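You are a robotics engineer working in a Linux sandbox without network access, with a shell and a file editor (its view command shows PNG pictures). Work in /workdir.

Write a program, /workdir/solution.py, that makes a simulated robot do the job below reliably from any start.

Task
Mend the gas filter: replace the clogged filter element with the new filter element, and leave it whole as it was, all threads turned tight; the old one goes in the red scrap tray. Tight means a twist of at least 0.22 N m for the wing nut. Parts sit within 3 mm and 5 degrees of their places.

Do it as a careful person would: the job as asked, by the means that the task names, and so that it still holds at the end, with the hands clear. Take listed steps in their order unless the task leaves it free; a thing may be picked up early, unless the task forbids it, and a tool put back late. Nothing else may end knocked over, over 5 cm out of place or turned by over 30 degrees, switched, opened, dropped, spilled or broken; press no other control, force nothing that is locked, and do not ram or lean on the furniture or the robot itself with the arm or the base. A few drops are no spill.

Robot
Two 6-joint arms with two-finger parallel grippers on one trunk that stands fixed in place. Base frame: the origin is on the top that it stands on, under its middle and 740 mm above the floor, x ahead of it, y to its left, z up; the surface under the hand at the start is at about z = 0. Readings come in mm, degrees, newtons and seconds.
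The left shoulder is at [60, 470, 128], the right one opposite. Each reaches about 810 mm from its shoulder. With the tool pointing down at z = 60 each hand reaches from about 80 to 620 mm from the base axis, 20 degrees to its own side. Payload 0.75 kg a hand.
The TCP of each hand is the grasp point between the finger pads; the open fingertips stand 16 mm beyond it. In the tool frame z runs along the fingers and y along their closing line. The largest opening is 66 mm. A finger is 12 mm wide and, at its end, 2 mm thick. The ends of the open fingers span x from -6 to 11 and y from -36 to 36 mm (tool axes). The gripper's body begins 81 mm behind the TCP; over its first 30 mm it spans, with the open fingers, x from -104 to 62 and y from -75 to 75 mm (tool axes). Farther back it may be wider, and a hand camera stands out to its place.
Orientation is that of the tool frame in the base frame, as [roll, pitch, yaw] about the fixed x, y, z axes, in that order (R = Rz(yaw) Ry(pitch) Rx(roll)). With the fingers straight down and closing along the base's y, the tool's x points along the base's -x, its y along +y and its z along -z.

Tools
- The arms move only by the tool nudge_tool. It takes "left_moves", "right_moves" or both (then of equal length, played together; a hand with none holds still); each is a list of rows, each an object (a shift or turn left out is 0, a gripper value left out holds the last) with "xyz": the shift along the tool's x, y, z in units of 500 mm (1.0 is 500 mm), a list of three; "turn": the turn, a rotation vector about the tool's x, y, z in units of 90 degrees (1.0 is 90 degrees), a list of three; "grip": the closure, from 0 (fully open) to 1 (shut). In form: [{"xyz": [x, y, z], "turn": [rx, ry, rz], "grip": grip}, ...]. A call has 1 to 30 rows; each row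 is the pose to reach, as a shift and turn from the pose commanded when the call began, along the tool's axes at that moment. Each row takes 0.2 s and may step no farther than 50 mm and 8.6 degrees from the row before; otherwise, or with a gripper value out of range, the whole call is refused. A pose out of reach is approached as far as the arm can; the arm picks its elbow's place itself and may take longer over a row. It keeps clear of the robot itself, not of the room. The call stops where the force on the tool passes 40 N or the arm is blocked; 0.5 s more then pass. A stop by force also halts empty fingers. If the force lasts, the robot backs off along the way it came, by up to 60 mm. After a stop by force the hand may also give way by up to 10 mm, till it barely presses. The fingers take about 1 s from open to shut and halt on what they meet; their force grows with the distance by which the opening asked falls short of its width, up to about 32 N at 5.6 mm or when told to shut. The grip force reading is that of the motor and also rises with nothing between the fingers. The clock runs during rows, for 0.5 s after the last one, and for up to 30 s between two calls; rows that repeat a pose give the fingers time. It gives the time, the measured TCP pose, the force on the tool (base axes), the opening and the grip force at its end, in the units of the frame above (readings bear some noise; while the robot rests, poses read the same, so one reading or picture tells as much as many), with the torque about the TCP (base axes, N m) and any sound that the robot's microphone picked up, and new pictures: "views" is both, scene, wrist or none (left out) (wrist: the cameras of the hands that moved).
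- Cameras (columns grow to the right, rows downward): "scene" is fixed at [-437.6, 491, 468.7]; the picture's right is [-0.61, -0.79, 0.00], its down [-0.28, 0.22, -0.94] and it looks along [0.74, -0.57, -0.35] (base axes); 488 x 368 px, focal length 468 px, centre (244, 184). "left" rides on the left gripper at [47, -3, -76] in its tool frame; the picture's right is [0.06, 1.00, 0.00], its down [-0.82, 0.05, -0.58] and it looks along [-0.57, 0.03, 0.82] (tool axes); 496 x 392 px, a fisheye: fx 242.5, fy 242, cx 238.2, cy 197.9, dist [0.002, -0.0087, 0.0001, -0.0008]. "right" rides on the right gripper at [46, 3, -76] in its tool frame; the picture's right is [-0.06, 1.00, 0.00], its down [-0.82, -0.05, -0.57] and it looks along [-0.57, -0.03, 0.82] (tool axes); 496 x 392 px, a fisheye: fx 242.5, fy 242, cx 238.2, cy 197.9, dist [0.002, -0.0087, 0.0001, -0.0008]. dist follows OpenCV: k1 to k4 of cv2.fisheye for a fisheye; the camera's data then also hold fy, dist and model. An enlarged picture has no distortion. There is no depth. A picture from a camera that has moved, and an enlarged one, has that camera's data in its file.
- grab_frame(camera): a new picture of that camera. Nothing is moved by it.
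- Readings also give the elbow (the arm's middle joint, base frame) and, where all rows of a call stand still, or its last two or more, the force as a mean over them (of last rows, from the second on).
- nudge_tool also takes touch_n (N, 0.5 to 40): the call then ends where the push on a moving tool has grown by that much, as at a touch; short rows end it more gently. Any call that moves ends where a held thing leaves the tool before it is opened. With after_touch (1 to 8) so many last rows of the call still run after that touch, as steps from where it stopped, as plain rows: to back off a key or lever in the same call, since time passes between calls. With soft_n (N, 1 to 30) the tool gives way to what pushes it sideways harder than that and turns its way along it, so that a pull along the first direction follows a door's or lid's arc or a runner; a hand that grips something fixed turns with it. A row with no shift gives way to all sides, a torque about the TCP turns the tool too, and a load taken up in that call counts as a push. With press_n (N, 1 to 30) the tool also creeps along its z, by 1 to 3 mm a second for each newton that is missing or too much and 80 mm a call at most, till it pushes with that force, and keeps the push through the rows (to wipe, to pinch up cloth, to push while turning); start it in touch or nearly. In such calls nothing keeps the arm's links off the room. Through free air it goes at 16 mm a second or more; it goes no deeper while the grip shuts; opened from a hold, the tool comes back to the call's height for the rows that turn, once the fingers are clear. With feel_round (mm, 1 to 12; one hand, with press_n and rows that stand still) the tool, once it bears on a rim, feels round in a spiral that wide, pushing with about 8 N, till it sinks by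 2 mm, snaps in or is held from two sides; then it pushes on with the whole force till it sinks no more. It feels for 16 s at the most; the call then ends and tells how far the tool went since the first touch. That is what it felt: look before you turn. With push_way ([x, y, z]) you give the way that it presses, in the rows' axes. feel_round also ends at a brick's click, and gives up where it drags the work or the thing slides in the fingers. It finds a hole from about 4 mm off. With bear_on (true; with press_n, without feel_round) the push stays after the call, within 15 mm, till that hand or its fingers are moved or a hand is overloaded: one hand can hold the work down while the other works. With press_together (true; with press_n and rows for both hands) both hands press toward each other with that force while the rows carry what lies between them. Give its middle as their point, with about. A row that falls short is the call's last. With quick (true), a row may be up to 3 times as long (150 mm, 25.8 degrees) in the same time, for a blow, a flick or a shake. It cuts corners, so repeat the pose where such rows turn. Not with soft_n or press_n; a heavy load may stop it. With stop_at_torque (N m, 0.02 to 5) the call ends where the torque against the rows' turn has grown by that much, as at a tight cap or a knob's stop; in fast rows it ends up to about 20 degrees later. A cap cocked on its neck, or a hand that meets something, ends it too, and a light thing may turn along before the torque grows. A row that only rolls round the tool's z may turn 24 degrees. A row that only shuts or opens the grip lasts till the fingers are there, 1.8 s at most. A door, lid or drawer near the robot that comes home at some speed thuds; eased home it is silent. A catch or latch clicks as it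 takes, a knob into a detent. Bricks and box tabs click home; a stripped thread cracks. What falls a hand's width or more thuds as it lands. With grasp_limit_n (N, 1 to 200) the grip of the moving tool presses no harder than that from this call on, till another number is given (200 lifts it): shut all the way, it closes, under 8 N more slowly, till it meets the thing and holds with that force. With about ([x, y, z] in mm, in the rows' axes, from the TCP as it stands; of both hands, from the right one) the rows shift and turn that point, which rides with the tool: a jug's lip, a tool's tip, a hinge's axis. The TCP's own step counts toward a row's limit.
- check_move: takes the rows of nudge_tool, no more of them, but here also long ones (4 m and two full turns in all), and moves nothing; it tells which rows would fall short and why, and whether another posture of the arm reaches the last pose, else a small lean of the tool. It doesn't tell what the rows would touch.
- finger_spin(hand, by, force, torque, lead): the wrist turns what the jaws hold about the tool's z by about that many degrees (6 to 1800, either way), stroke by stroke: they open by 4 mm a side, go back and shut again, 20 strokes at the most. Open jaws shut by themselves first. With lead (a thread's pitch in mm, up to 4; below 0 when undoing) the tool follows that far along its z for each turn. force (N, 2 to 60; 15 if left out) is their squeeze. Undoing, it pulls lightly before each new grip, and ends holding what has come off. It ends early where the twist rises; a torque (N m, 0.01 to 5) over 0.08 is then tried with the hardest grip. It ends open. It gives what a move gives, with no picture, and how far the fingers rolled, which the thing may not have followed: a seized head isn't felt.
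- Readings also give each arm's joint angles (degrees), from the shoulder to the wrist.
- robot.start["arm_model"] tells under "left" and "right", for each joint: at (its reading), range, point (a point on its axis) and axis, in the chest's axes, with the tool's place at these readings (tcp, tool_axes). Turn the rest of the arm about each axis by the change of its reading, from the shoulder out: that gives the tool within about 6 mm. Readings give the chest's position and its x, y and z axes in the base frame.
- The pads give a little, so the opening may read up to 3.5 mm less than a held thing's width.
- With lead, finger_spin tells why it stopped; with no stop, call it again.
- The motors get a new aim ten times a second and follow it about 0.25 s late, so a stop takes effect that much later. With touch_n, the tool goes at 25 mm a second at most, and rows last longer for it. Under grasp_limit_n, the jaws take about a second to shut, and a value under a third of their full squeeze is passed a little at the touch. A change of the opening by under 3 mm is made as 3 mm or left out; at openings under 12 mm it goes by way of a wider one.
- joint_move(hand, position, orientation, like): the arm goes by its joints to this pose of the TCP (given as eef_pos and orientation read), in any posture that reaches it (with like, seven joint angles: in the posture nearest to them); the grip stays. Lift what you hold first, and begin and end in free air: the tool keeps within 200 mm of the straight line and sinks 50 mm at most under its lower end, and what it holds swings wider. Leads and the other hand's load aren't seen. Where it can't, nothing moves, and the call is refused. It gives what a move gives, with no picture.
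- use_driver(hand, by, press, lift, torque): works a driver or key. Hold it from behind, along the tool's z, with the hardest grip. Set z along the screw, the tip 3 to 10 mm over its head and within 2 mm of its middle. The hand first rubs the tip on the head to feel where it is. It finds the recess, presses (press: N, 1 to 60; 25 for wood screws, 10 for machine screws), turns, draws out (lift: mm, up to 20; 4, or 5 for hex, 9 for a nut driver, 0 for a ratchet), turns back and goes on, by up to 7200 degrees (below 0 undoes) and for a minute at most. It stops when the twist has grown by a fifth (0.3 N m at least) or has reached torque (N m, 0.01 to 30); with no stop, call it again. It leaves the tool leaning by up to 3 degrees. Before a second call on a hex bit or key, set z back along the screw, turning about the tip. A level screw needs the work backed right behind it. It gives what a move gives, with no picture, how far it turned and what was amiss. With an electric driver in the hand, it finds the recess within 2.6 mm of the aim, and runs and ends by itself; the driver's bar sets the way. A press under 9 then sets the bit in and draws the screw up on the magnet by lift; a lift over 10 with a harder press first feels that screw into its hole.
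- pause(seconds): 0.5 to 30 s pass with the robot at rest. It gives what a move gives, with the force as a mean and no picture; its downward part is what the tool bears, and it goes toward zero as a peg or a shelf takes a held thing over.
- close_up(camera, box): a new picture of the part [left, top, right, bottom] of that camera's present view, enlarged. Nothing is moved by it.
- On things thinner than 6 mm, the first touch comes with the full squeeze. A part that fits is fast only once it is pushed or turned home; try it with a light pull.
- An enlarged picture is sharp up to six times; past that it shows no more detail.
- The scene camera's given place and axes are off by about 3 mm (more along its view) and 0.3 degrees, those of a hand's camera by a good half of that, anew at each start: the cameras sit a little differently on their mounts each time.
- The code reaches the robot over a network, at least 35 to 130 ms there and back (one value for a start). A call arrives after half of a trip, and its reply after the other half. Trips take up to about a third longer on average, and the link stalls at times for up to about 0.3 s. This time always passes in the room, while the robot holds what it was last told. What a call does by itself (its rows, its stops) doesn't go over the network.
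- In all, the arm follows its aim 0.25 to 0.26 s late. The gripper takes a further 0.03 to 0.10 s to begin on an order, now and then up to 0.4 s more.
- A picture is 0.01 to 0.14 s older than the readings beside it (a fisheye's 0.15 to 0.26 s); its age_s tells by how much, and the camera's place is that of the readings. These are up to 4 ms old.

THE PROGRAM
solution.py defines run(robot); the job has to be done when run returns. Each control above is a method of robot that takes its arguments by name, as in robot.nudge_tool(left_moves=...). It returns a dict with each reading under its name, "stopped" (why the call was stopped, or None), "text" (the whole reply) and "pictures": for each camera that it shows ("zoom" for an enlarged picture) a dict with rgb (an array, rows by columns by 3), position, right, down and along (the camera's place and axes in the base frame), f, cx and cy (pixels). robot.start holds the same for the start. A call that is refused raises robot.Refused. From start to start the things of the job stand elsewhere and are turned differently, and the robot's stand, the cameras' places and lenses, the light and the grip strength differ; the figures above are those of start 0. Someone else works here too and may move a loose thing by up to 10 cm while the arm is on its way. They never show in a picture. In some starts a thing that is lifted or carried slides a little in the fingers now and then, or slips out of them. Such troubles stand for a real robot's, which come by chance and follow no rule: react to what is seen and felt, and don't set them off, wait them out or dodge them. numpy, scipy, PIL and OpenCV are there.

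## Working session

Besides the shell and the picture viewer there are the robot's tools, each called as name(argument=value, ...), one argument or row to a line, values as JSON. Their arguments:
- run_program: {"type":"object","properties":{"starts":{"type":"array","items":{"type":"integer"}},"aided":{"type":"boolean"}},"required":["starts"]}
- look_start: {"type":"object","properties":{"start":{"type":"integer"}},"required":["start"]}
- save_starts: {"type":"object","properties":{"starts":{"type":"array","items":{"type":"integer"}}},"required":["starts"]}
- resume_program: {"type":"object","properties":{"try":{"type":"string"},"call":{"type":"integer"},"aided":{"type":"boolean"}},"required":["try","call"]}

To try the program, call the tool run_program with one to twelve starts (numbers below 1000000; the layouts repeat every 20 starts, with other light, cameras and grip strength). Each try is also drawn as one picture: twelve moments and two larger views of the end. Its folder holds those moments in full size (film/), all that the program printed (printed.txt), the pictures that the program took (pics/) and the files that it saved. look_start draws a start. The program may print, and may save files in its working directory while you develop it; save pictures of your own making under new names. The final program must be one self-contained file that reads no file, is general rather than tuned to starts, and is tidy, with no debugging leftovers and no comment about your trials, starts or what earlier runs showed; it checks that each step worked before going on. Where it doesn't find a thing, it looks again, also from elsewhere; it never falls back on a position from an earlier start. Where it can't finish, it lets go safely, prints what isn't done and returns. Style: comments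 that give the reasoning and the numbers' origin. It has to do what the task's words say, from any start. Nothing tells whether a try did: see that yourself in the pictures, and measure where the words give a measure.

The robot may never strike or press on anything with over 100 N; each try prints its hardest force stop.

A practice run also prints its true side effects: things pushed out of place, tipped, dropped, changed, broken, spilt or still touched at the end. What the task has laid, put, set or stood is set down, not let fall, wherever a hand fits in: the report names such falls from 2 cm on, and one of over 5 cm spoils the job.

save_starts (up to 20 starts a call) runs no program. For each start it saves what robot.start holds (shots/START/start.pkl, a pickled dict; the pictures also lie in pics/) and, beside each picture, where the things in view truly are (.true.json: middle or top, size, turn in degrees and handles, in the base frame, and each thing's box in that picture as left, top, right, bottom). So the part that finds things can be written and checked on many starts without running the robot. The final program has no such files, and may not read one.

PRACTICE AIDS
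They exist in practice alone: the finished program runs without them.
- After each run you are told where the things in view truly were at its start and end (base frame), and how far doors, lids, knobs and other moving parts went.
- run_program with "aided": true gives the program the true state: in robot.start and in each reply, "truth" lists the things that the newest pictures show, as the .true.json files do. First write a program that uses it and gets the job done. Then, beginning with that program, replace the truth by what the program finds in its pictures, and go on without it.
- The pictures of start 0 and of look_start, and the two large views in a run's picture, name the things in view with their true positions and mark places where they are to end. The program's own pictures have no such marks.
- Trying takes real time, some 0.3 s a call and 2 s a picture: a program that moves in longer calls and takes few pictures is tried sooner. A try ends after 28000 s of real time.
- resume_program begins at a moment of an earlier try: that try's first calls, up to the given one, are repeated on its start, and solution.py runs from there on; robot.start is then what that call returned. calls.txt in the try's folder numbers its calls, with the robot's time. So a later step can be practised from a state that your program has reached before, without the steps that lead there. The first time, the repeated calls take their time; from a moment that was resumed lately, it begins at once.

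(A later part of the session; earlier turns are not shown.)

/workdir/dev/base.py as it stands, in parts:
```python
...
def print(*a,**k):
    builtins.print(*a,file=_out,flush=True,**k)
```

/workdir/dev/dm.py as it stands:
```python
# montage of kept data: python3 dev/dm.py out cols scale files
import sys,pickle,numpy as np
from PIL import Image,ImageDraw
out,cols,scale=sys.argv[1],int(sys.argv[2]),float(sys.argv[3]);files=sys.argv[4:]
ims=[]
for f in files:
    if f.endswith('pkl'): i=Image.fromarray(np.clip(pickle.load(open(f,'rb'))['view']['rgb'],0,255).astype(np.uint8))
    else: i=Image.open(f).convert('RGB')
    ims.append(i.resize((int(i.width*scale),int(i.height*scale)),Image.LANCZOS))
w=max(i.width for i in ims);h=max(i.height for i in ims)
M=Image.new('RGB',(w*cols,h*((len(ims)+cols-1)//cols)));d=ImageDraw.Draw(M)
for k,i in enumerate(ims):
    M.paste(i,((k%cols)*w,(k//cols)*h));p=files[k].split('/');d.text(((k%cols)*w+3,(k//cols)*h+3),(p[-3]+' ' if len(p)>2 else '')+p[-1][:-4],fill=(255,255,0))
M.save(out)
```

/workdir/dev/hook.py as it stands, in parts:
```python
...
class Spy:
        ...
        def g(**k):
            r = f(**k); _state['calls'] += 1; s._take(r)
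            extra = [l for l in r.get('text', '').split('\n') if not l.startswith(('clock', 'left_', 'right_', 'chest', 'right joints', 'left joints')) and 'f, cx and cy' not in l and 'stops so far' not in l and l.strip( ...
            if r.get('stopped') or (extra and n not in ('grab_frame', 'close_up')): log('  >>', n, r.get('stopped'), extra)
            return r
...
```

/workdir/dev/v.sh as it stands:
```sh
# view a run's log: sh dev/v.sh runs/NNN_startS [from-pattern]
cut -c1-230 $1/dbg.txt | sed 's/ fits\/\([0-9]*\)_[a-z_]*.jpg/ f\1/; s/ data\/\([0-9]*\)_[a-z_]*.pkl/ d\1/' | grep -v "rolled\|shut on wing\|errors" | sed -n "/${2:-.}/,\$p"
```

```bash
cd /workdir && python3 dev/dm.py /tmp/m.png 3 1 runs/020_start29/fits/026* runs/020_start29/fits/028* runs/020_start29/fits/030* runs/020_start21/fits/058* runs/020_start21/fits/060* runs/020_start21/fits/062*; python3 - <<'E'
import glob,re,numpy as np
for d in sorted(glob.glob('/workdir/runs/0[12][089]_start*')):
    try: L=open(d+'/dbg.txt').read()
    except: continue
    out=[]
    for name in ('washer onto_stand','washer onto_stud'):
        if name not in L: continue
        seg=L.split('===== '+name)[1].split('=====')[0]
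        lo=re.findall(r'lower \d+ \[(.*?)\] F \[(.*?)\]',seg)
        out.append(' '.join('(%.1f,%.1f|%.1f F%.0f)'%(*map(float,a.split()),float(f.split()[2])) for a,f in lo))
    if out: print(d[-11:].replace('_start','/'),' || '.join(out))
E
```

```text
/018/1 (-0.5,-0.2|-1.1 F4) (0.0,-0.2|-2.7 F3) || (0.4,0.6|0.2 F2) (0.1,0.3|-0.7 F2) (-0.4,-0.4|-5.6 F3)
/018/2 (-0.7,-0.4|1.1 F3) (0.1,0.8|-1.8 F3) (-0.6,0.7|-3.8 F11) || (0.1,0.7|-0.4 F2) (0.2,-0.9|-4.0 F2)
/018/3 (-0.8,-0.2|-1.2 F3) (-1.4,0.3|-4.0 F5) || (1.2,-0.2|0.1 F3) (0.6,-0.7|-1.8 F3) (0.7,-0.2|-4.1 F3)
/018/4 (-1.1,0.2|0.7 F3) (-0.7,-0.3|-1.7 F4) (0.6,-0.4|-4.1 F11) || (-1.0,0.2|-0.5 F3) (-0.7,0.6|-3.4 F4)
/018/6 (-1.1,-0.1|0.4 F3) (-0.5,0.3|-2.0 F3) (0.4,0.5|-3.7 F9) || (0.1,0.3|-0.0 F1) (0.2,0.5|-2.2 F2) (0.3,-0.3|-5.8 F0)
/018/7 (-0.4,0.7|1.3 F4) (0.4,0.7|-0.9 F3) (0.8,-0.7|-3.6 F6) || 
/018/8 (-1.6,0.6|0.1 F4) (-1.9,-0.2|-3.1 F4) || (-1.2,-0.4|-0.4 F4) (-0.8,-0.6|-3.0 F2)
/018/9 (-0.3,-0.1|1.0 F3) (0.7,-0.2|-0.7 F5) (0.6,-0.4|-3.6 F7) || (-0.1,-1.1|-0.9 F4) (-0.3,0.2|-4.2 F2)
019/10 (-1.0,-0.6|0.6 F2) (-0.9,-0.5|-1.0 F4) (1.1,0.6|-3.3 F2) || (-0.3,-1.3|2.2 F4) (0.1,-0.4|-1.3 F0) (0.7,0.5|-2.6 F4)
019/11 (-1.1,-1.1|0.4 F2) (0.1,1.5|-1.9 F1) (1.3,-0.3|-3.5 F5) || (0.1,0.8|0.9 F2) (-0.8,-0.8|-2.1 F3) (0.1,0.0|-3.2 F-1)
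019/12 (-0.6,-0.9|-0.4 F5) (-0.7,-0.7|-3.5 F5) || (0.7,0.3|0.4 F2) (-0.9,0.1|-1.8 F2) (0.7,-0.6|-5.1 F3)
019/13 (-0.6,0.1|-0.8 F6) (-0.8,0.1|-4.0 F6) || (-1.1,-0.8|-0.1 F1) (-1.1,-0.5|-2.5 F3) (0.1,-0.0|-4.5 F3)
019/14 (-1.3,0.8|0.5 F6) (-0.4,-0.6|-3.3 F5) || (-0.1,-0.2|0.2 F-1) (-1.0,0.1|-3.0 F0)
019/15 (-0.2,0.2|1.8 F4) (0.1,-0.5|-0.8 F4) (-0.3,-0.6|-3.0 F4) || (0.2,-0.2|0.7 F4) (0.4,-0.2|-2.0 F4) (0.4,0.2|-4.0 F4)
019/16 (1.8,2.2|0.7 F2) (1.6,1.2|-0.1 F7) (1.4,1.0|-0.3 F7) (1.1,0.8|-0.5 F6) (-4.0,-2.2|-2.8 F-2) || (0.3,-0.1|0.3 F1) (-0.1,-0.6|-2.5 F2)
019/17 (-0.6,-1.6|0.5 F4) (-0.5,1.5|-2.3 F4) (-0.4,1.4|-3.7 F10) || (0.7,0.3|-0.4 F3) (0.8,0.3|-2.1 F3) (0.4,-0.0|-3.3 F6)
019/18 (-0.2,0.3|0.3 F4) (0.6,0.1|-1.8 F4) (0.2,-0.3|-2.8 F3) || (1.6,2.3|0.3 F7) (1.8,2.3|-0.2 F6) (-0.8,-1.0|-2.5 F-2) (-0.7,-1.0|-2.4 F-1) (-0.3,-0.2|-3.1 F-0)
019/19 (-0.8,-0.6|-0.8 F2) (0.3,0.4|-3.0 F4) || (-0.3,-1.4|1.1 F3) (-1.2,-0.3|-0.2 F3) (-0.1,-1.0|-3.5 F2)
020/20 (-1.2,-0.1|0.1 F2) (-0.2,0.2|-2.8 F4) || (-0.2,-0.1|-0.2 F3) (0.3,0.8|-3.9 F2)
020/21 (0.1,0.2|0.7 F4) (-0.2,-0.1|-2.4 F3) (0.6,0.2|-3.9 F9)
020/22 (1.1,0.3|0.6 F3) (-0.7,-0.1|-2.4 F4) (0.6,0.2|-4.0 F8) || (0.3,0.6|1.4 F3) (-0.0,0.1|-0.8 F3) (0.1,-0.0|-3.2 F4)
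020/23 (0.0,-1.2|-1.8 F2) (0.4,-0.8|-2.8 F4) || (-0.9,0.3|1.6 F3) (-0.6,0.3|-0.6 F3) (0.4,-0.0|-1.9 F4) (0.4,0.0|-2.1 F4) (-0.2,0.3|-4.1 F-1)
020/24 (1.2,0.8|0.1 F8) (-0.3,0.1|-3.0 F3) || (1.2,0.2|2.4 F0) (-0.1,-0.5|1.1 F3) (-1.0,0.1|-1.7 F4) (-0.2,-0.2|-2.5 F0)
020/25 (-0.2,0.4|1.3 F3) (0.9,-1.2|-1.6 F4) (0.3,-0.2|-3.4 F6) || (0.0,0.3|0.8 F3) (0.1,0.2|-1.3 F4) (0.3,0.3|-2.7 F4)
020/26 (-0.9,-0.8|0.3 F2) (-0.3,-0.2|-2.0 F4) (-0.8,-0.0|-3.6 F7) || (-0.4,-0.7|1.1 F2) (0.4,0.5|-0.7 F3) (0.1,0.1|-2.7 F3)
020/27 (-1.1,-0.7|-0.1 F5) (-0.1,-0.7|-3.6 F4) || (-0.2,0.4|-0.8 F3) (0.5,-0.2|-4.2 F3)
020/28 (-1.1,-1.0|-0.8 F2) (-1.2,-1.0|-3.2 F2) || (0.1,-0.6|-0.2 F2) (0.7,0.6|-1.6 F5) (-0.1,-0.5|-6.5 F1)
020/29 (-1.0,0.5|0.1 F8) (-0.6,0.8|-2.1 F9)
020/31 (-0.2,-0.3|-2.0 F2) (0.8,-0.4|-3.5 F6) || (-0.5,-0.9|-1.6 F3) (-0.5,-1.2|-3.5 F2)
020/34 (0.6,0.2|2.4 F3) (-0.4,-0.8|-0.9 F2) (0.1,-0.6|-3.7 F6) || (0.1,-0.1|1.0 F2) (-0.2,-0.5|-0.8 F2) (0.4,1.3|0.8 F-3) (-1.3,0.1|0.2 F2) (-1.2,-0.0|0.1 F-2) (1.7,-0.9|0.4 F-3) (0.9,3.0|0.7 F4) (-0.9,-1.0|-3.5 F-2)
```

View /tmp/m.png

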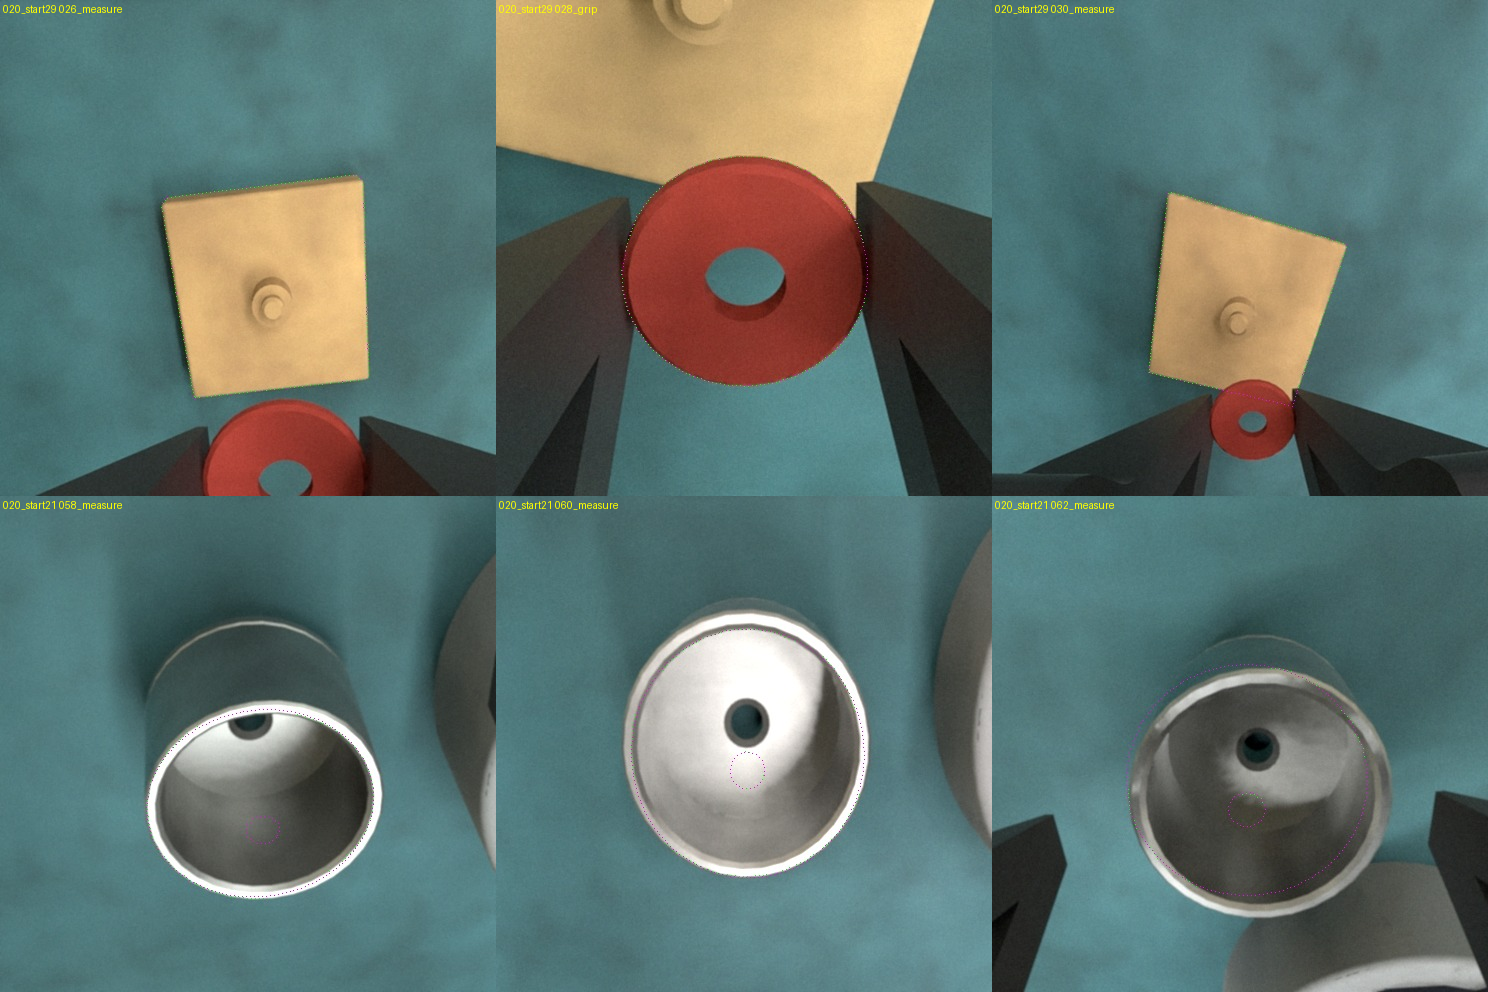

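```bash
cd /workdir && sh dev/v.sh runs/020_start21 "===== bowl park" | cut -c1-260 | grep -v truth | head -32; python3 dev/dm.py /tmp/m.png 3 1 runs/020_start21/film/0[5-7]*
```

```text
[199] ===== bowl park 
[203] sight [ 0.03  0.06 -0.32  0.08  0.    0.03] [226  30   4  18  25  16  17  10   0] [0.17 0.21 0.11 0.07 0.07 0.03] f034
[210]   shut on bowl pos [179.71 -53.71  89.63] rot [-0.51  0.04 -2.47] F [-0.9 -2.1 -0.1] T [ 0.17 -0.05  0.01] w 47.0 25.7 q6 77.47 t 254.3 
[217]     [-0.33  0.15  0.38 -0.01 -0.44  0.09] [179  27] [-1.23  0.1   1.15  0.06 -0.01  0.08] [193  17] 
[217] grip bowl [-0.33  0.15  0.38 -0.01 -0.44  0.09] origin [ 3.5   0.16 36.  ] [179  27] [0.84 0.84] [0.08 0.04 0.09 0.15 0.17 1.03] f035 d036
[217] park bowl [ -90. -100.    0.] 80.0 
[221] best_yaw 135 [-283 -283    5 -283   10 -283 -131 -283    0   15    5 -283] 
[222]   >> nudge_tool None ["right hand out of reach, approached as far as the arm can: row 10 (row 10: the arm would meet the robot's body; short by 2.0 mm and 6.0 degrees)"] 
[223]   >> nudge_tool None ["right hand out of reach, approached as far as the arm can: row 1 (row 1: the arm would meet the robot's body; short by 2.0 mm and 7.0 degrees)"] 
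[223]       miss 2 [-28.45   2.45  -1.73] [ 1.3 -3.5 -0.6] [111.25   4.57  96.99  -2.65  77.57  50.08] 
[224]   >> nudge_tool None ["right hand out of reach, approached as far as the arm can: row 1 (row 1: the arm would meet the robot's body; short by 3.0 mm and 7.0 degrees)"] 
[224]       miss 3 [-28.45   2.35  -1.73] [ 1.6 -3.  -0.7] [111.25   4.58  96.97  -2.65  77.57  50.07] 
[225]   >> nudge_tool None ["right hand out of reach, approached as far as the arm can: row 1 (row 1: the arm would meet the robot's body; short by 3.0 mm and 7.0 degrees)"] 
[225]       miss 4 [-28.36   2.25  -1.73] [ 2.  -3.  -1.1] [111.26   4.61  96.94  -2.65  77.58  50.08] 
[226]   >> nudge_tool None ["right hand out of reach, approached as far as the arm can: row 1 (row 1: the arm would meet the robot's body; short by 3.0 mm and 7.0 degrees)"] 
[226]       miss 5 [-28.36   2.14  -1.83] [ 1.6 -2.4 -0.4] [111.22   4.57  96.96  -2.58  77.51  50.03] 
[227]   >> nudge_tool None ["right hand out of reach, approached as far as the arm can: row 1 (row 1: the arm would meet the robot's body; short by 3.0 mm and 7.0 degrees)"] 
[227]       miss 6 [-28.36   2.14  -1.83] [ 1.5 -3.  -0.4] [111.22   4.57  96.96  -2.58  77.51  50.03] 
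[228]   >> nudge_tool None ["right hand out of reach, approached as far as the arm can: row 1 (row 1: the arm would meet the robot's body; short by 3.0 mm and 7.0 degrees)"] 
[228]       miss 7 [-28.27   2.04  -1.83] [ 1.8 -3.6 -0.8] [111.22   4.6   96.93  -2.58  77.52  50.03] 
[229]   >> nudge_tool None ["right hand out of reach, approached as far as the arm can: row 1 (row 1: the arm would meet the robot's body; short by 3.0 mm and 7.0 degrees)"] 
[229]       miss 8 [-28.27   2.04  -1.83] [ 1.3 -3.2  0. ] [111.22   4.6   96.93  -2.58  77.52  50.03] 
[230]   >> nudge_tool None ["right hand out of reach, approached as far as the arm can: row 1 (row 1: the arm would meet the robot's body; short by 2.0 mm and 7.0 degrees)"] 
[230]       miss 9 [-28.18   1.83  -1.73] [ 0.9 -2.3 -0.5] [111.23   4.64  96.89  -2.58  77.51  50.04] 
[231]   >> nudge_tool None ["right hand out of reach, approached as far as the arm can: row 1 (row 1: the arm would meet the robot's body; short by 2.0 mm and 7.0 degrees)"] 
[233]     [-0.03  0.   -0.12  0.02 -0.26 -1.23] [189  32] [-0.07  0.01 -0.08  0.01 -0.35 -1.03] [195  31] 
[233] grip bowl [-0.03  0.   -0.12  0.02 -0.26 -1.23] origin [ 3.37  0.16 35.88] [189  32] [0.88 1.  ] [0.07 0.04 0.08 0.15 0.16 1.  ] f037 d038
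[234]   >> nudge_tool None ["right hand out of reach, approached as far as the arm can: row 1 (row 1: the arm would meet the robot's body; short by 12.0 mm and 7.0 degrees)"] 
[235]   >> nudge_tool None ["right hand out of reach, approached as far as the arm can: row 1 (row 1: the arm would meet the robot's body; short by 11.0 mm and 7.0 degrees)"] 
[235]       miss 2 [ -28.55    1.63 -121.9 ] [ 1.2 -1.9 -0.5] [111.23   4.68  96.84  -2.58  77.52  50.04] 
[236]   >> nudge_tool None ["right hand out of reach, approached as far as the arm can: row 1 (row 1: the arm would meet the robot's body; short by 12.0 mm and 7.0 degrees)"] 
[236]       miss 3 [ -28.45    1.52 -121.9 ] [ 1.1 -3.  -0.9] [111.24   4.71  96.81  -2.58  77.53  50.05] 
```

View /tmp/m.png

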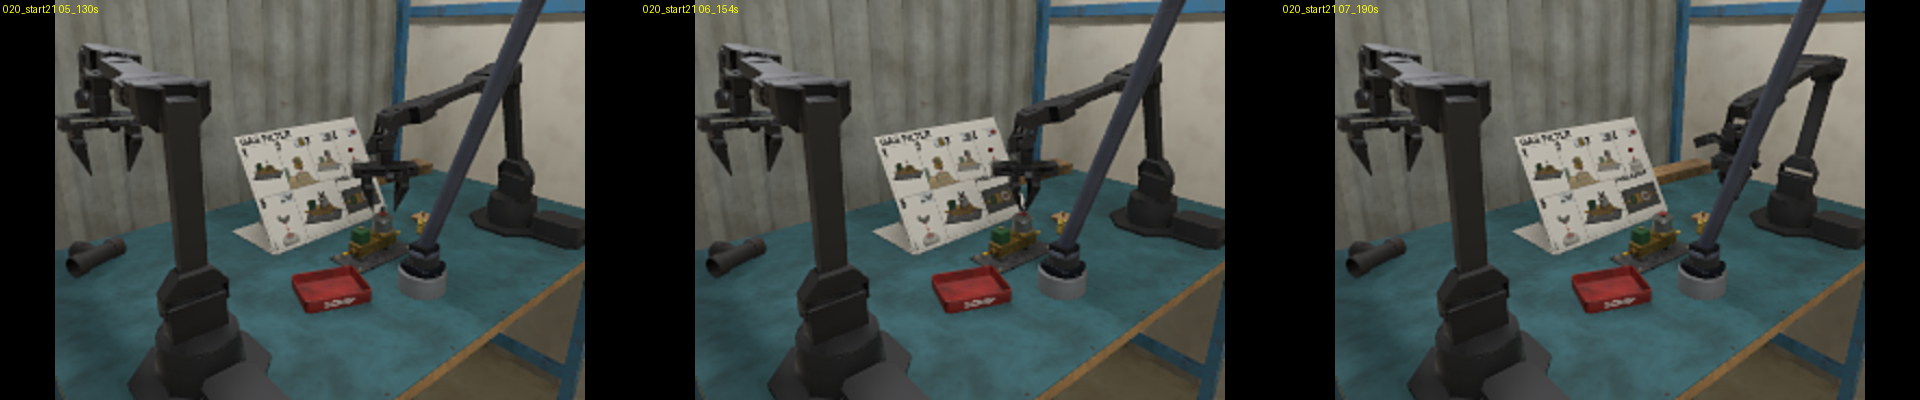

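```bash
cd /workdir && grep -n "twists" runs/020_start20/dbg.txt | cut -c1-20; cat > solution.py <<'E'
import numpy as np
def run(robot):
    out=[]
    for k in range(22):
        robot.nudge_tool(right_moves=[{'turn':[0,0,3/90]}])
        r=robot.pause(seconds=1)
        out.append('%.2f/%.1f'%(r['right_ft_torque'][2],r['right_gripper_width']))
        ex=[l for l in r['text'].split('\n') if 'sound' in l.lower() or 'crack' in l]
        if ex: out.append(str(ex))
    print(' '.join(out))
    robot.nudge_tool(right_moves=[{'grip':0.2}])
    robot.nudge_tool(right_moves=[{'xyz':[0,0,-0.08]}])
    for rows in ([{'xyz':[0.1,0,0]}],[{'xyz':[0.2,0.1,0]},{'xyz':[0,0,-2]}]):
        r=robot.check_move(right_moves=rows);print({k:v for k,v in r.items() if k!='pictures'})
    from scipy.spatial.transform import Rotation as R
    r=robot.pause(seconds=0.5);p=np.array(r['right_eef_pos']);A=R.from_euler('xyz',r['right_orientation'],degrees=True).as_matrix()
    D=np.diag([-1.,1,-1])
    for P in ([20,-70,40],[60,-100,40]):
        r=robot.check_move(right_moves=[{'xyz':list(A.T@(np.array(P)-p)/500),'turn':list(np.degrees(R.from_matrix(A.T@D).as_rotvec())/90)}]);print(P,r['text'])
E
```

```text
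248:[592]   twists [
```

resume_program(
  try="020_start20",
  call=592,
)

```text
start 20: the program ran to its end; ended at 783 s after 51 calls; force stops 0; side effects: none; picture: runs/021_start20/film.png
truly, at the start (base frame, mm): new filter element middle [367.0, -25.0, 16.0], turned 37.0 degrees; filter bowl middle [270.0, -60.0, 77.0], turned -90.0 degrees; red fibre washer middle [270.0, -60.0, 101.0], turned -90.0 degrees; wing nut middle [270.0, -60.0, 112.0], turned -90.0 degrees; scrap top [159.0, 147.0, 4.0], turned -82.0 degrees; washer stand middle [330.0, -300.0, 13.0], turned -90.0 degrees; red scrap tray middle [159.0, 147.0, 15.0], turned -82.0 degrees; leaflet middle [546.0, 30.0, 133.0], turned -78.0 degrees
truly, at the end (base frame, mm): new filter element middle [270.0, -60.0, 70.0], turned 17.0 degrees; filter bowl middle [269.0, -60.0, 77.0], turned -91.0 degrees; red fibre washer middle [270.0, -59.0, 101.0], turned -91.0 degrees; wing nut middle [270.0, -60.0, 112.0], turned -68.0 degrees; clogged filter element middle [160.0, 146.0, 20.0], turned -67.0 degrees; scrap top [159.0, 147.0, 4.0], turned -82.0 degrees; red scrap tray middle [159.0, 147.0, 15.0], turned -82.0 degrees; washer stand middle [329.0, -300.0, 13.0], turned -90.0 degrees; leaflet middle [546.0, 30.0, 133.0], turned -78.0 degrees
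0.47/13.8 0.49/13.9 0.56/13.9 0.52/13.9 0.57/13.9 0.65/14.0 0.63/14.0 0.72/14.0 0.75/14.0 0.82/14.0 0.90/14.2 0.89/14.2 0.95/14.2 0.94/14.3 0.98/14.3 1.06/14.4 1.16/14.4 1.12/14.6 1.22/14.6 1.29/14.6 1.31/14.6 1.14/14.7
{'stopped': None, 'text': 'every row is in reach', 'every row is in reach': ''}
{'stopped': None, 'text': 'right hand would fall short: row 1, 2 (row 1: the arm is stretched; short by 7.0 mm and 0.0 degrees; no clear posture reaches the last pose from here)', 'right hand would fall short': 'row 1, 2 (row 1: the arm is stretched; short by 7.0 mm and 0.0 degrees; no clear posture reaches the last pose from here)'}
[20, -70, 40] right hand would fall short: row 1 (row 1: the arm would meet the robot's body; short by 27.0 mm and 11.0 degrees; no clear posture reaches the last pose from here)
[60, -100, 40] every row is in reach
```

```bash
cd /workdir && python3 - <<'E'
import glob,re,numpy as np
np.set_printoptions(precision=2,suppress=True,linewidth=200)
M={};G={};W=[];body=0;sd=[]
for d in sorted(glob.glob('/workdir/runs/0[12][089]_start*')):
    try: L=open(d+'/dbg.txt').read()
    except: continue
    if "robot's body" in L: print('body',d)
    if '020_start21' in d: continue
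    for m in re.finditer(r'measure ([a-z ]+) \[(.*?)\] \[(.*?)\] \[(.*?)\] \[(.*?)\]',L):
        sh=list(map(float,m.group(5).split()));M.setdefault(m.group(1),[]).append((sh+[1])[:2])
    for m in re.finditer(r'\] grip ([a-z ]+) \[(.*?)\] origin \[(.*?)\] \[(.*?)\] \[(.*?)\]',L):
        if m.group(1)=='bowl' and '020' not in d: continue
        sh=list(map(float,m.group(5).split()));h=sum(map(float,m.group(4).split()));x=list(map(float,m.group(2).split()))
        G.setdefault(m.group(1),[]).append([sh[0],max(sh),h,abs(x[4]),*map(float,m.group(3).split())])
    W+=[(float(a),float(b)) for a,b in re.findall(r'wings \S+ (\S+) (\S+)',L)]
    sd+=[float(a.split()[2]) for a in re.findall(r'set down, foot \[(.*?)\]',L)]
for k,v in M.items():
    v=np.array(v);g=v[v[:,0]>=.5];print('measure',k,len(v),'fail',np.sort(v[v[:,0]<.5,0]),'min',np.sort(g[:,0])[:4],np.sort(g[:,1])[:5])
for k,v in G.items():
    v=np.array(v);print('grip',k,len(v),'min',v.min(0),'max',v.max(0)[3:])
W=np.array(W);print(np.sort(W[:,0])[:8],np.sort(W[:,1])[-8:]);print(np.percentile(sd,[0,5,50,95,100]))
E
```

```text
body /workdir/runs/020_start21
body /workdir/runs/020_start26
measure new element 101 fail [0. 0. 0. 0. 0. 0. 0. 0.] min [0.66 0.68 0.74 0.88] [0.62 0.69 0.8  0.97 1.  ]
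measure washer stand 116 fail [0.02 0.03 0.03 0.03 0.04 0.04 0.05 0.06 0.08 0.08 0.08 0.1  0.11 0.11 0.15 0.17 0.26 0.32 0.34 0.34 0.42 0.46 0.46 0.46 0.47 0.47 0.47] min [0.76 0.79 0.79 0.8 ] [1. 1. 1. 1. 1.]
measure wing nut 95 fail [0. 0. 0. 0. 0. 0.] min [0.67 0.68 0.69 0.7 ] [1. 1. 1. 1. 1.]
measure washer 92 fail [] min [0.93 0.96 0.97 0.98] [1. 1. 1. 1. 1.]
measure bowl 109 fail [0.   0.   0.   0.   0.01 0.01 0.01 0.01 0.01 0.02 0.02 0.02 0.02 0.03 0.03 0.03 0.04 0.04 0.04 0.04 0.06 0.08 0.41] min [0.75 0.76 0.76 0.76] [0.48 0.48 0.5  0.52 0.52]
grip wing nut 84 min [ 0.    0.89 83.    0.01  0.09 -0.41 15.6 ] max [ 2.5   4.4   0.06 22.85]
grip washer 114 min [  0.68   0.68 129.     0.02   2.37  -0.2    9.8 ] max [ 0.66  5.73  0.   14.75]
grip clogged element 28 min [  0.23   0.33 143.     0.     1.76  -0.21  29.42] max [ 0.25  4.85  0.09 32.97]
grip new element 58 min [  1.     1.   302.     0.     0.9   -0.64  28.51] max [ 0.44  4.71  0.14 46.22]
grip bowl 40 min [  0.83   0.84 199.     0.02   1.77  -0.42  32.62] max [ 0.55  5.16  0.1  39.72]
[ 3.08  4.18  4.41  5.5   6.49  8.29 30.47 33.03] [18.84 19.06 19.16 19.53 19.94 20.71 21.34 24.04]
[-1.37 -0.89  0.61 10.47 13.24]
```

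```bash
cd /workdir && grep -B2 -A2 "robot's body" runs/020_start26/dbg.txt | cut -c1-200 | head -8; python3 - <<'E'
import glob,re,numpy as np
for d in sorted(glob.glob('/workdir/runs/0[12][089]_start*')):
    try: L=open(d+'/dbg.txt').read()
    except: continue
    out=[]
    for m in re.finditer(r'\[(\d+)\] grip ([a-z ]+) \[(.*?)\] origin \[(.*?)\] \[(.*?)\] \[(.*?)\]',L):
        x=list(map(float,m.group(3).split()))
        if abs(x[2])>2 or abs(x[0])>2.5: out.append('[%s] %s dx %.1f dz %.1f'%(m.group(1),m.group(2),x[0],x[2]))
    if out: print(d[-11:],out)
E
grep -A12 "===== new" $(grep -l "grip new element.* 46.22" runs/0*/dbg.txt) | cut -c1-10 >/dev/null; f=$(grep -l "grip new element.* 46.22" runs/0*/dbg.txt); echo $f; sh dev/v.sh $(dirname $f) "===== new" | grep -v "truth\|wings" | cut -c1-150 | head -32
```

```text
[280] best_yaw -20 [-317 -317 -290 -317 -305 -290 -305 -290 -290 -290 -317 -317] 
[286] measure new element [ 28.11 -97.59  -1.31  -4.95] [ 0.35 -0.07  0.88] [154  95 186] [1.   1.   0.97] [0.03 0.02 0.06 0.93] fits/055_measure.jpg data/056_measure.pkl
[288]   >> nudge_tool None ["right hand out of reach, approached as far as the arm can: row 4 (row 4: the arm would meet the robot's body; short by 6.0 mm and 0.0 degrees)"] 
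[289]   >> nudge_tool None ["right hand out of reach, approached as far as the arm can: row 1 (row 1: the arm would meet the robot's body; short by 8.0 mm and 0.0 degrees)"] 
[289]       miss 2 [  1.02  -1.67 -14.75] [ 0.8 -1.7  3.4] [ 94.1   15.16 106.76  -1.18  58.4  113.87] 
[290]   >> nudge_tool None ["right hand out of reach, approached as far as the arm can: row 1 (row 1: the arm would meet the robot's body; short by 7.0 mm and 0.0 degrees)"] 
[290]       miss 3 [  1.01  -1.57 -14.65] [ 0.4 -1.4  2.6] [ 94.1   15.15 106.79  -1.18  58.38 113.87] 
[291]   >> nudge_tool None ["right hand out of reach, approached as far as the arm can: row 1 (row 1: the arm would meet the robot's body; short by 8.0 mm and 0.0 degrees)"] 
/018_start3 ['[439] wing nut dx 0.0 dz 5.1']
/018_start4 ['[211] bowl dx 1.7 dz -2.8', '[218] bowl dx -0.6 dz 2.0', '[345] bowl dx 1.9 dz -3.3']
019_start15 ['[343] bowl dx 0.0 dz 2.7']
019_start18 ['[524] wing nut dx 0.3 dz 2.0']
020_start23 ['[429] wing nut dx 0.1 dz 3.4']
020_start24 ['[376] washer dx 0.1 dz 2.9']
020_start25 ['[322] bowl dx 0.9 dz -2.1']
020_start28 ['[335] bowl dx 1.2 dz -2.3']
runs/020_start26/dbg.txt
[253] ===== new element onto_stud 
[261] measure new element [ 88.76 -80.23  -1.87   0.3 ] [ 0.46 -1.01  0.01] [140  87 164] [1.   1.   0.98] [0.03 0.01 0.13 1.09] f045 d046
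[261] best_yaw -20 [-290 -290    0    0    0 -290    0 -290 -290 -290 -290 -290] 
[266] measure new element [ 88.76 -80.23  -1.87   0.3 ] [0. 0. 0.] [0 0 0] [0. 0. 0.] [ 3.   3.   1.2 20. ] f047 d048
[273] measure new element [ 88.76 -80.23  -1.87   0.3 ] [0. 0. 0.] [0 0 0] [0. 0. 0.] [ 6.   6.   1.2 20. ] f049 d050
[273]   spot new element [ 24.34 -98.29   0.  ] 0.75 
[275] measure new element [ 26.87 -97.29  -1.64  -4.36] [ 2.53  0.99 -1.64] [162 101 184] [1. 1. 1.] [0.02 0.02 0.12 0.88] f051 d052
[280] measure new element [ 27.76 -97.52  -2.18  -4.  ] [ 0.89 -0.22 -0.54] [140  87 163] [1.   1.   0.97] [0.03 0.01 0.14 1.04] f053 d054
[280] best_yaw -20 [-317 -317 -290 -317 -305 -290 -305 -290 -290 -290 -317 -317] 
[286] measure new element [ 28.11 -97.59  -1.31  -4.95] [ 0.35 -0.07  0.88] [154  95 186] [1.   1.   0.97] [0.03 0.02 0.06 0.93] f055 d056
[288]   >> nudge_tool None ["right hand out of reach, approached as far as the arm can: row 4 (row 4: the arm would meet the robot's body; short by 6.
[289]   >> nudge_tool None ["right hand out of reach, approached as far as the arm can: row 1 (row 1: the arm would meet the robot's body; short by 8.
[289]       miss 2 [  1.02  -1.67 -14.75] [ 0.8 -1.7  3.4] [ 94.1   15.16 106.76  -1.18  58.4  113.87] 
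[290]   >> nudge_tool None ["right hand out of reach, approached as far as the arm can: row 1 (row 1: the arm would meet the robot's body; short by 7.
[290]       miss 3 [  1.01  -1.57 -14.65] [ 0.4 -1.4  2.6] [ 94.1   15.15 106.79  -1.18  58.38 113.87] 
[291]   >> nudge_tool None ["right hand out of reach, approached as far as the arm can: row 1 (row 1: the arm would meet the robot's body; short by 8.
[291]       miss 4 [  1.01  -1.57 -14.55] [ 0.3 -0.7  3.2] [ 94.1   15.16 106.8   -1.18  58.36 113.87] 
[292]   >> nudge_tool None ["right hand out of reach, approached as far as the arm can: row 1 (row 1: the arm would meet the robot's body; short by 8.
[292]       miss 5 [  1.    -1.46 -14.44] [ 0.4 -0.3  2.3] [ 94.14  15.18 106.8   -1.29  58.38 113.97] 
[293]   >> nudge_tool None ["right hand out of reach, approached as far as the arm can: row 1 (row 1: the arm would meet the robot's body; short by 7.
[293]       miss 6 [  1.    -1.46 -14.34] [-0.5 -1.   3.3] [ 94.12  15.24 106.73  -1.24  58.49 113.93] 
[294]   >> nudge_tool None ["right hand out of reach, approached as far as the arm can: row 1 (row 1: the arm would meet the robot's body; short by 7.
[294]       miss 7 [  1.    -1.46 -14.14] [ 0.6 -2.   2.4] [ 94.12  15.26 106.74  -1.24  58.45 113.93] 
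[295]   >> nudge_tool None ["right hand out of reach, approached as far as the arm can: row 1 (row 1: the arm would meet the robot's body; short by 7.
[295]       miss 8 [  0.99  -1.37 -14.04] [ 0.1 -1.4  2.5] [ 94.13  15.26 106.77  -1.24  58.43 113.93] 
[296]   >> nudge_tool None ["right hand out of reach, approached as far as the arm can: row 1 (row 1: the arm would meet the robot's body; short by 7.
[296]       miss 9 [  0.99  -1.37 -13.94] [ 0.1 -0.6  1.8] [ 94.13  15.27 106.78  -1.24  58.41 113.93] 
[297]   >> nudge_tool None ["right hand out of reach, approached as far as the arm can: row 1 (row 1: the arm would meet the robot's body; short by 7.
[299]   shut on new element pos [ 30.28 -97.14  43.84] rot [  0.44   0.1  -19.88] F [ 0.2 -0.4 -0.4] T [ 0.08  0.07 -0.05] w 32.6 13.2 q6 113.89 t 360
[302]     [-0.01 -0.47 -0.42  0.62 -0.26  0.78] [186 115 187] [-0.01 -0.46 -0.42  0.61 -0.27  1.17] [186 115 189] 
[302] grip new element [-0.01 -0.47 -0.42  0.62 -0.26  0.78] origin [ 1.68 -0.64 44.72] [186 115 187] [1.  1.  0.8] [0.02 0.01 0.04 0.06 0.05 0.75] f0
[307] sight [ 0.06  0.04 -0.01 -0.06 -0.03 -0.01] [227  25  13  27  30  20  17  11   0] [0.16 0.23 0.11 0.08 0.06 0.03] f059
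```

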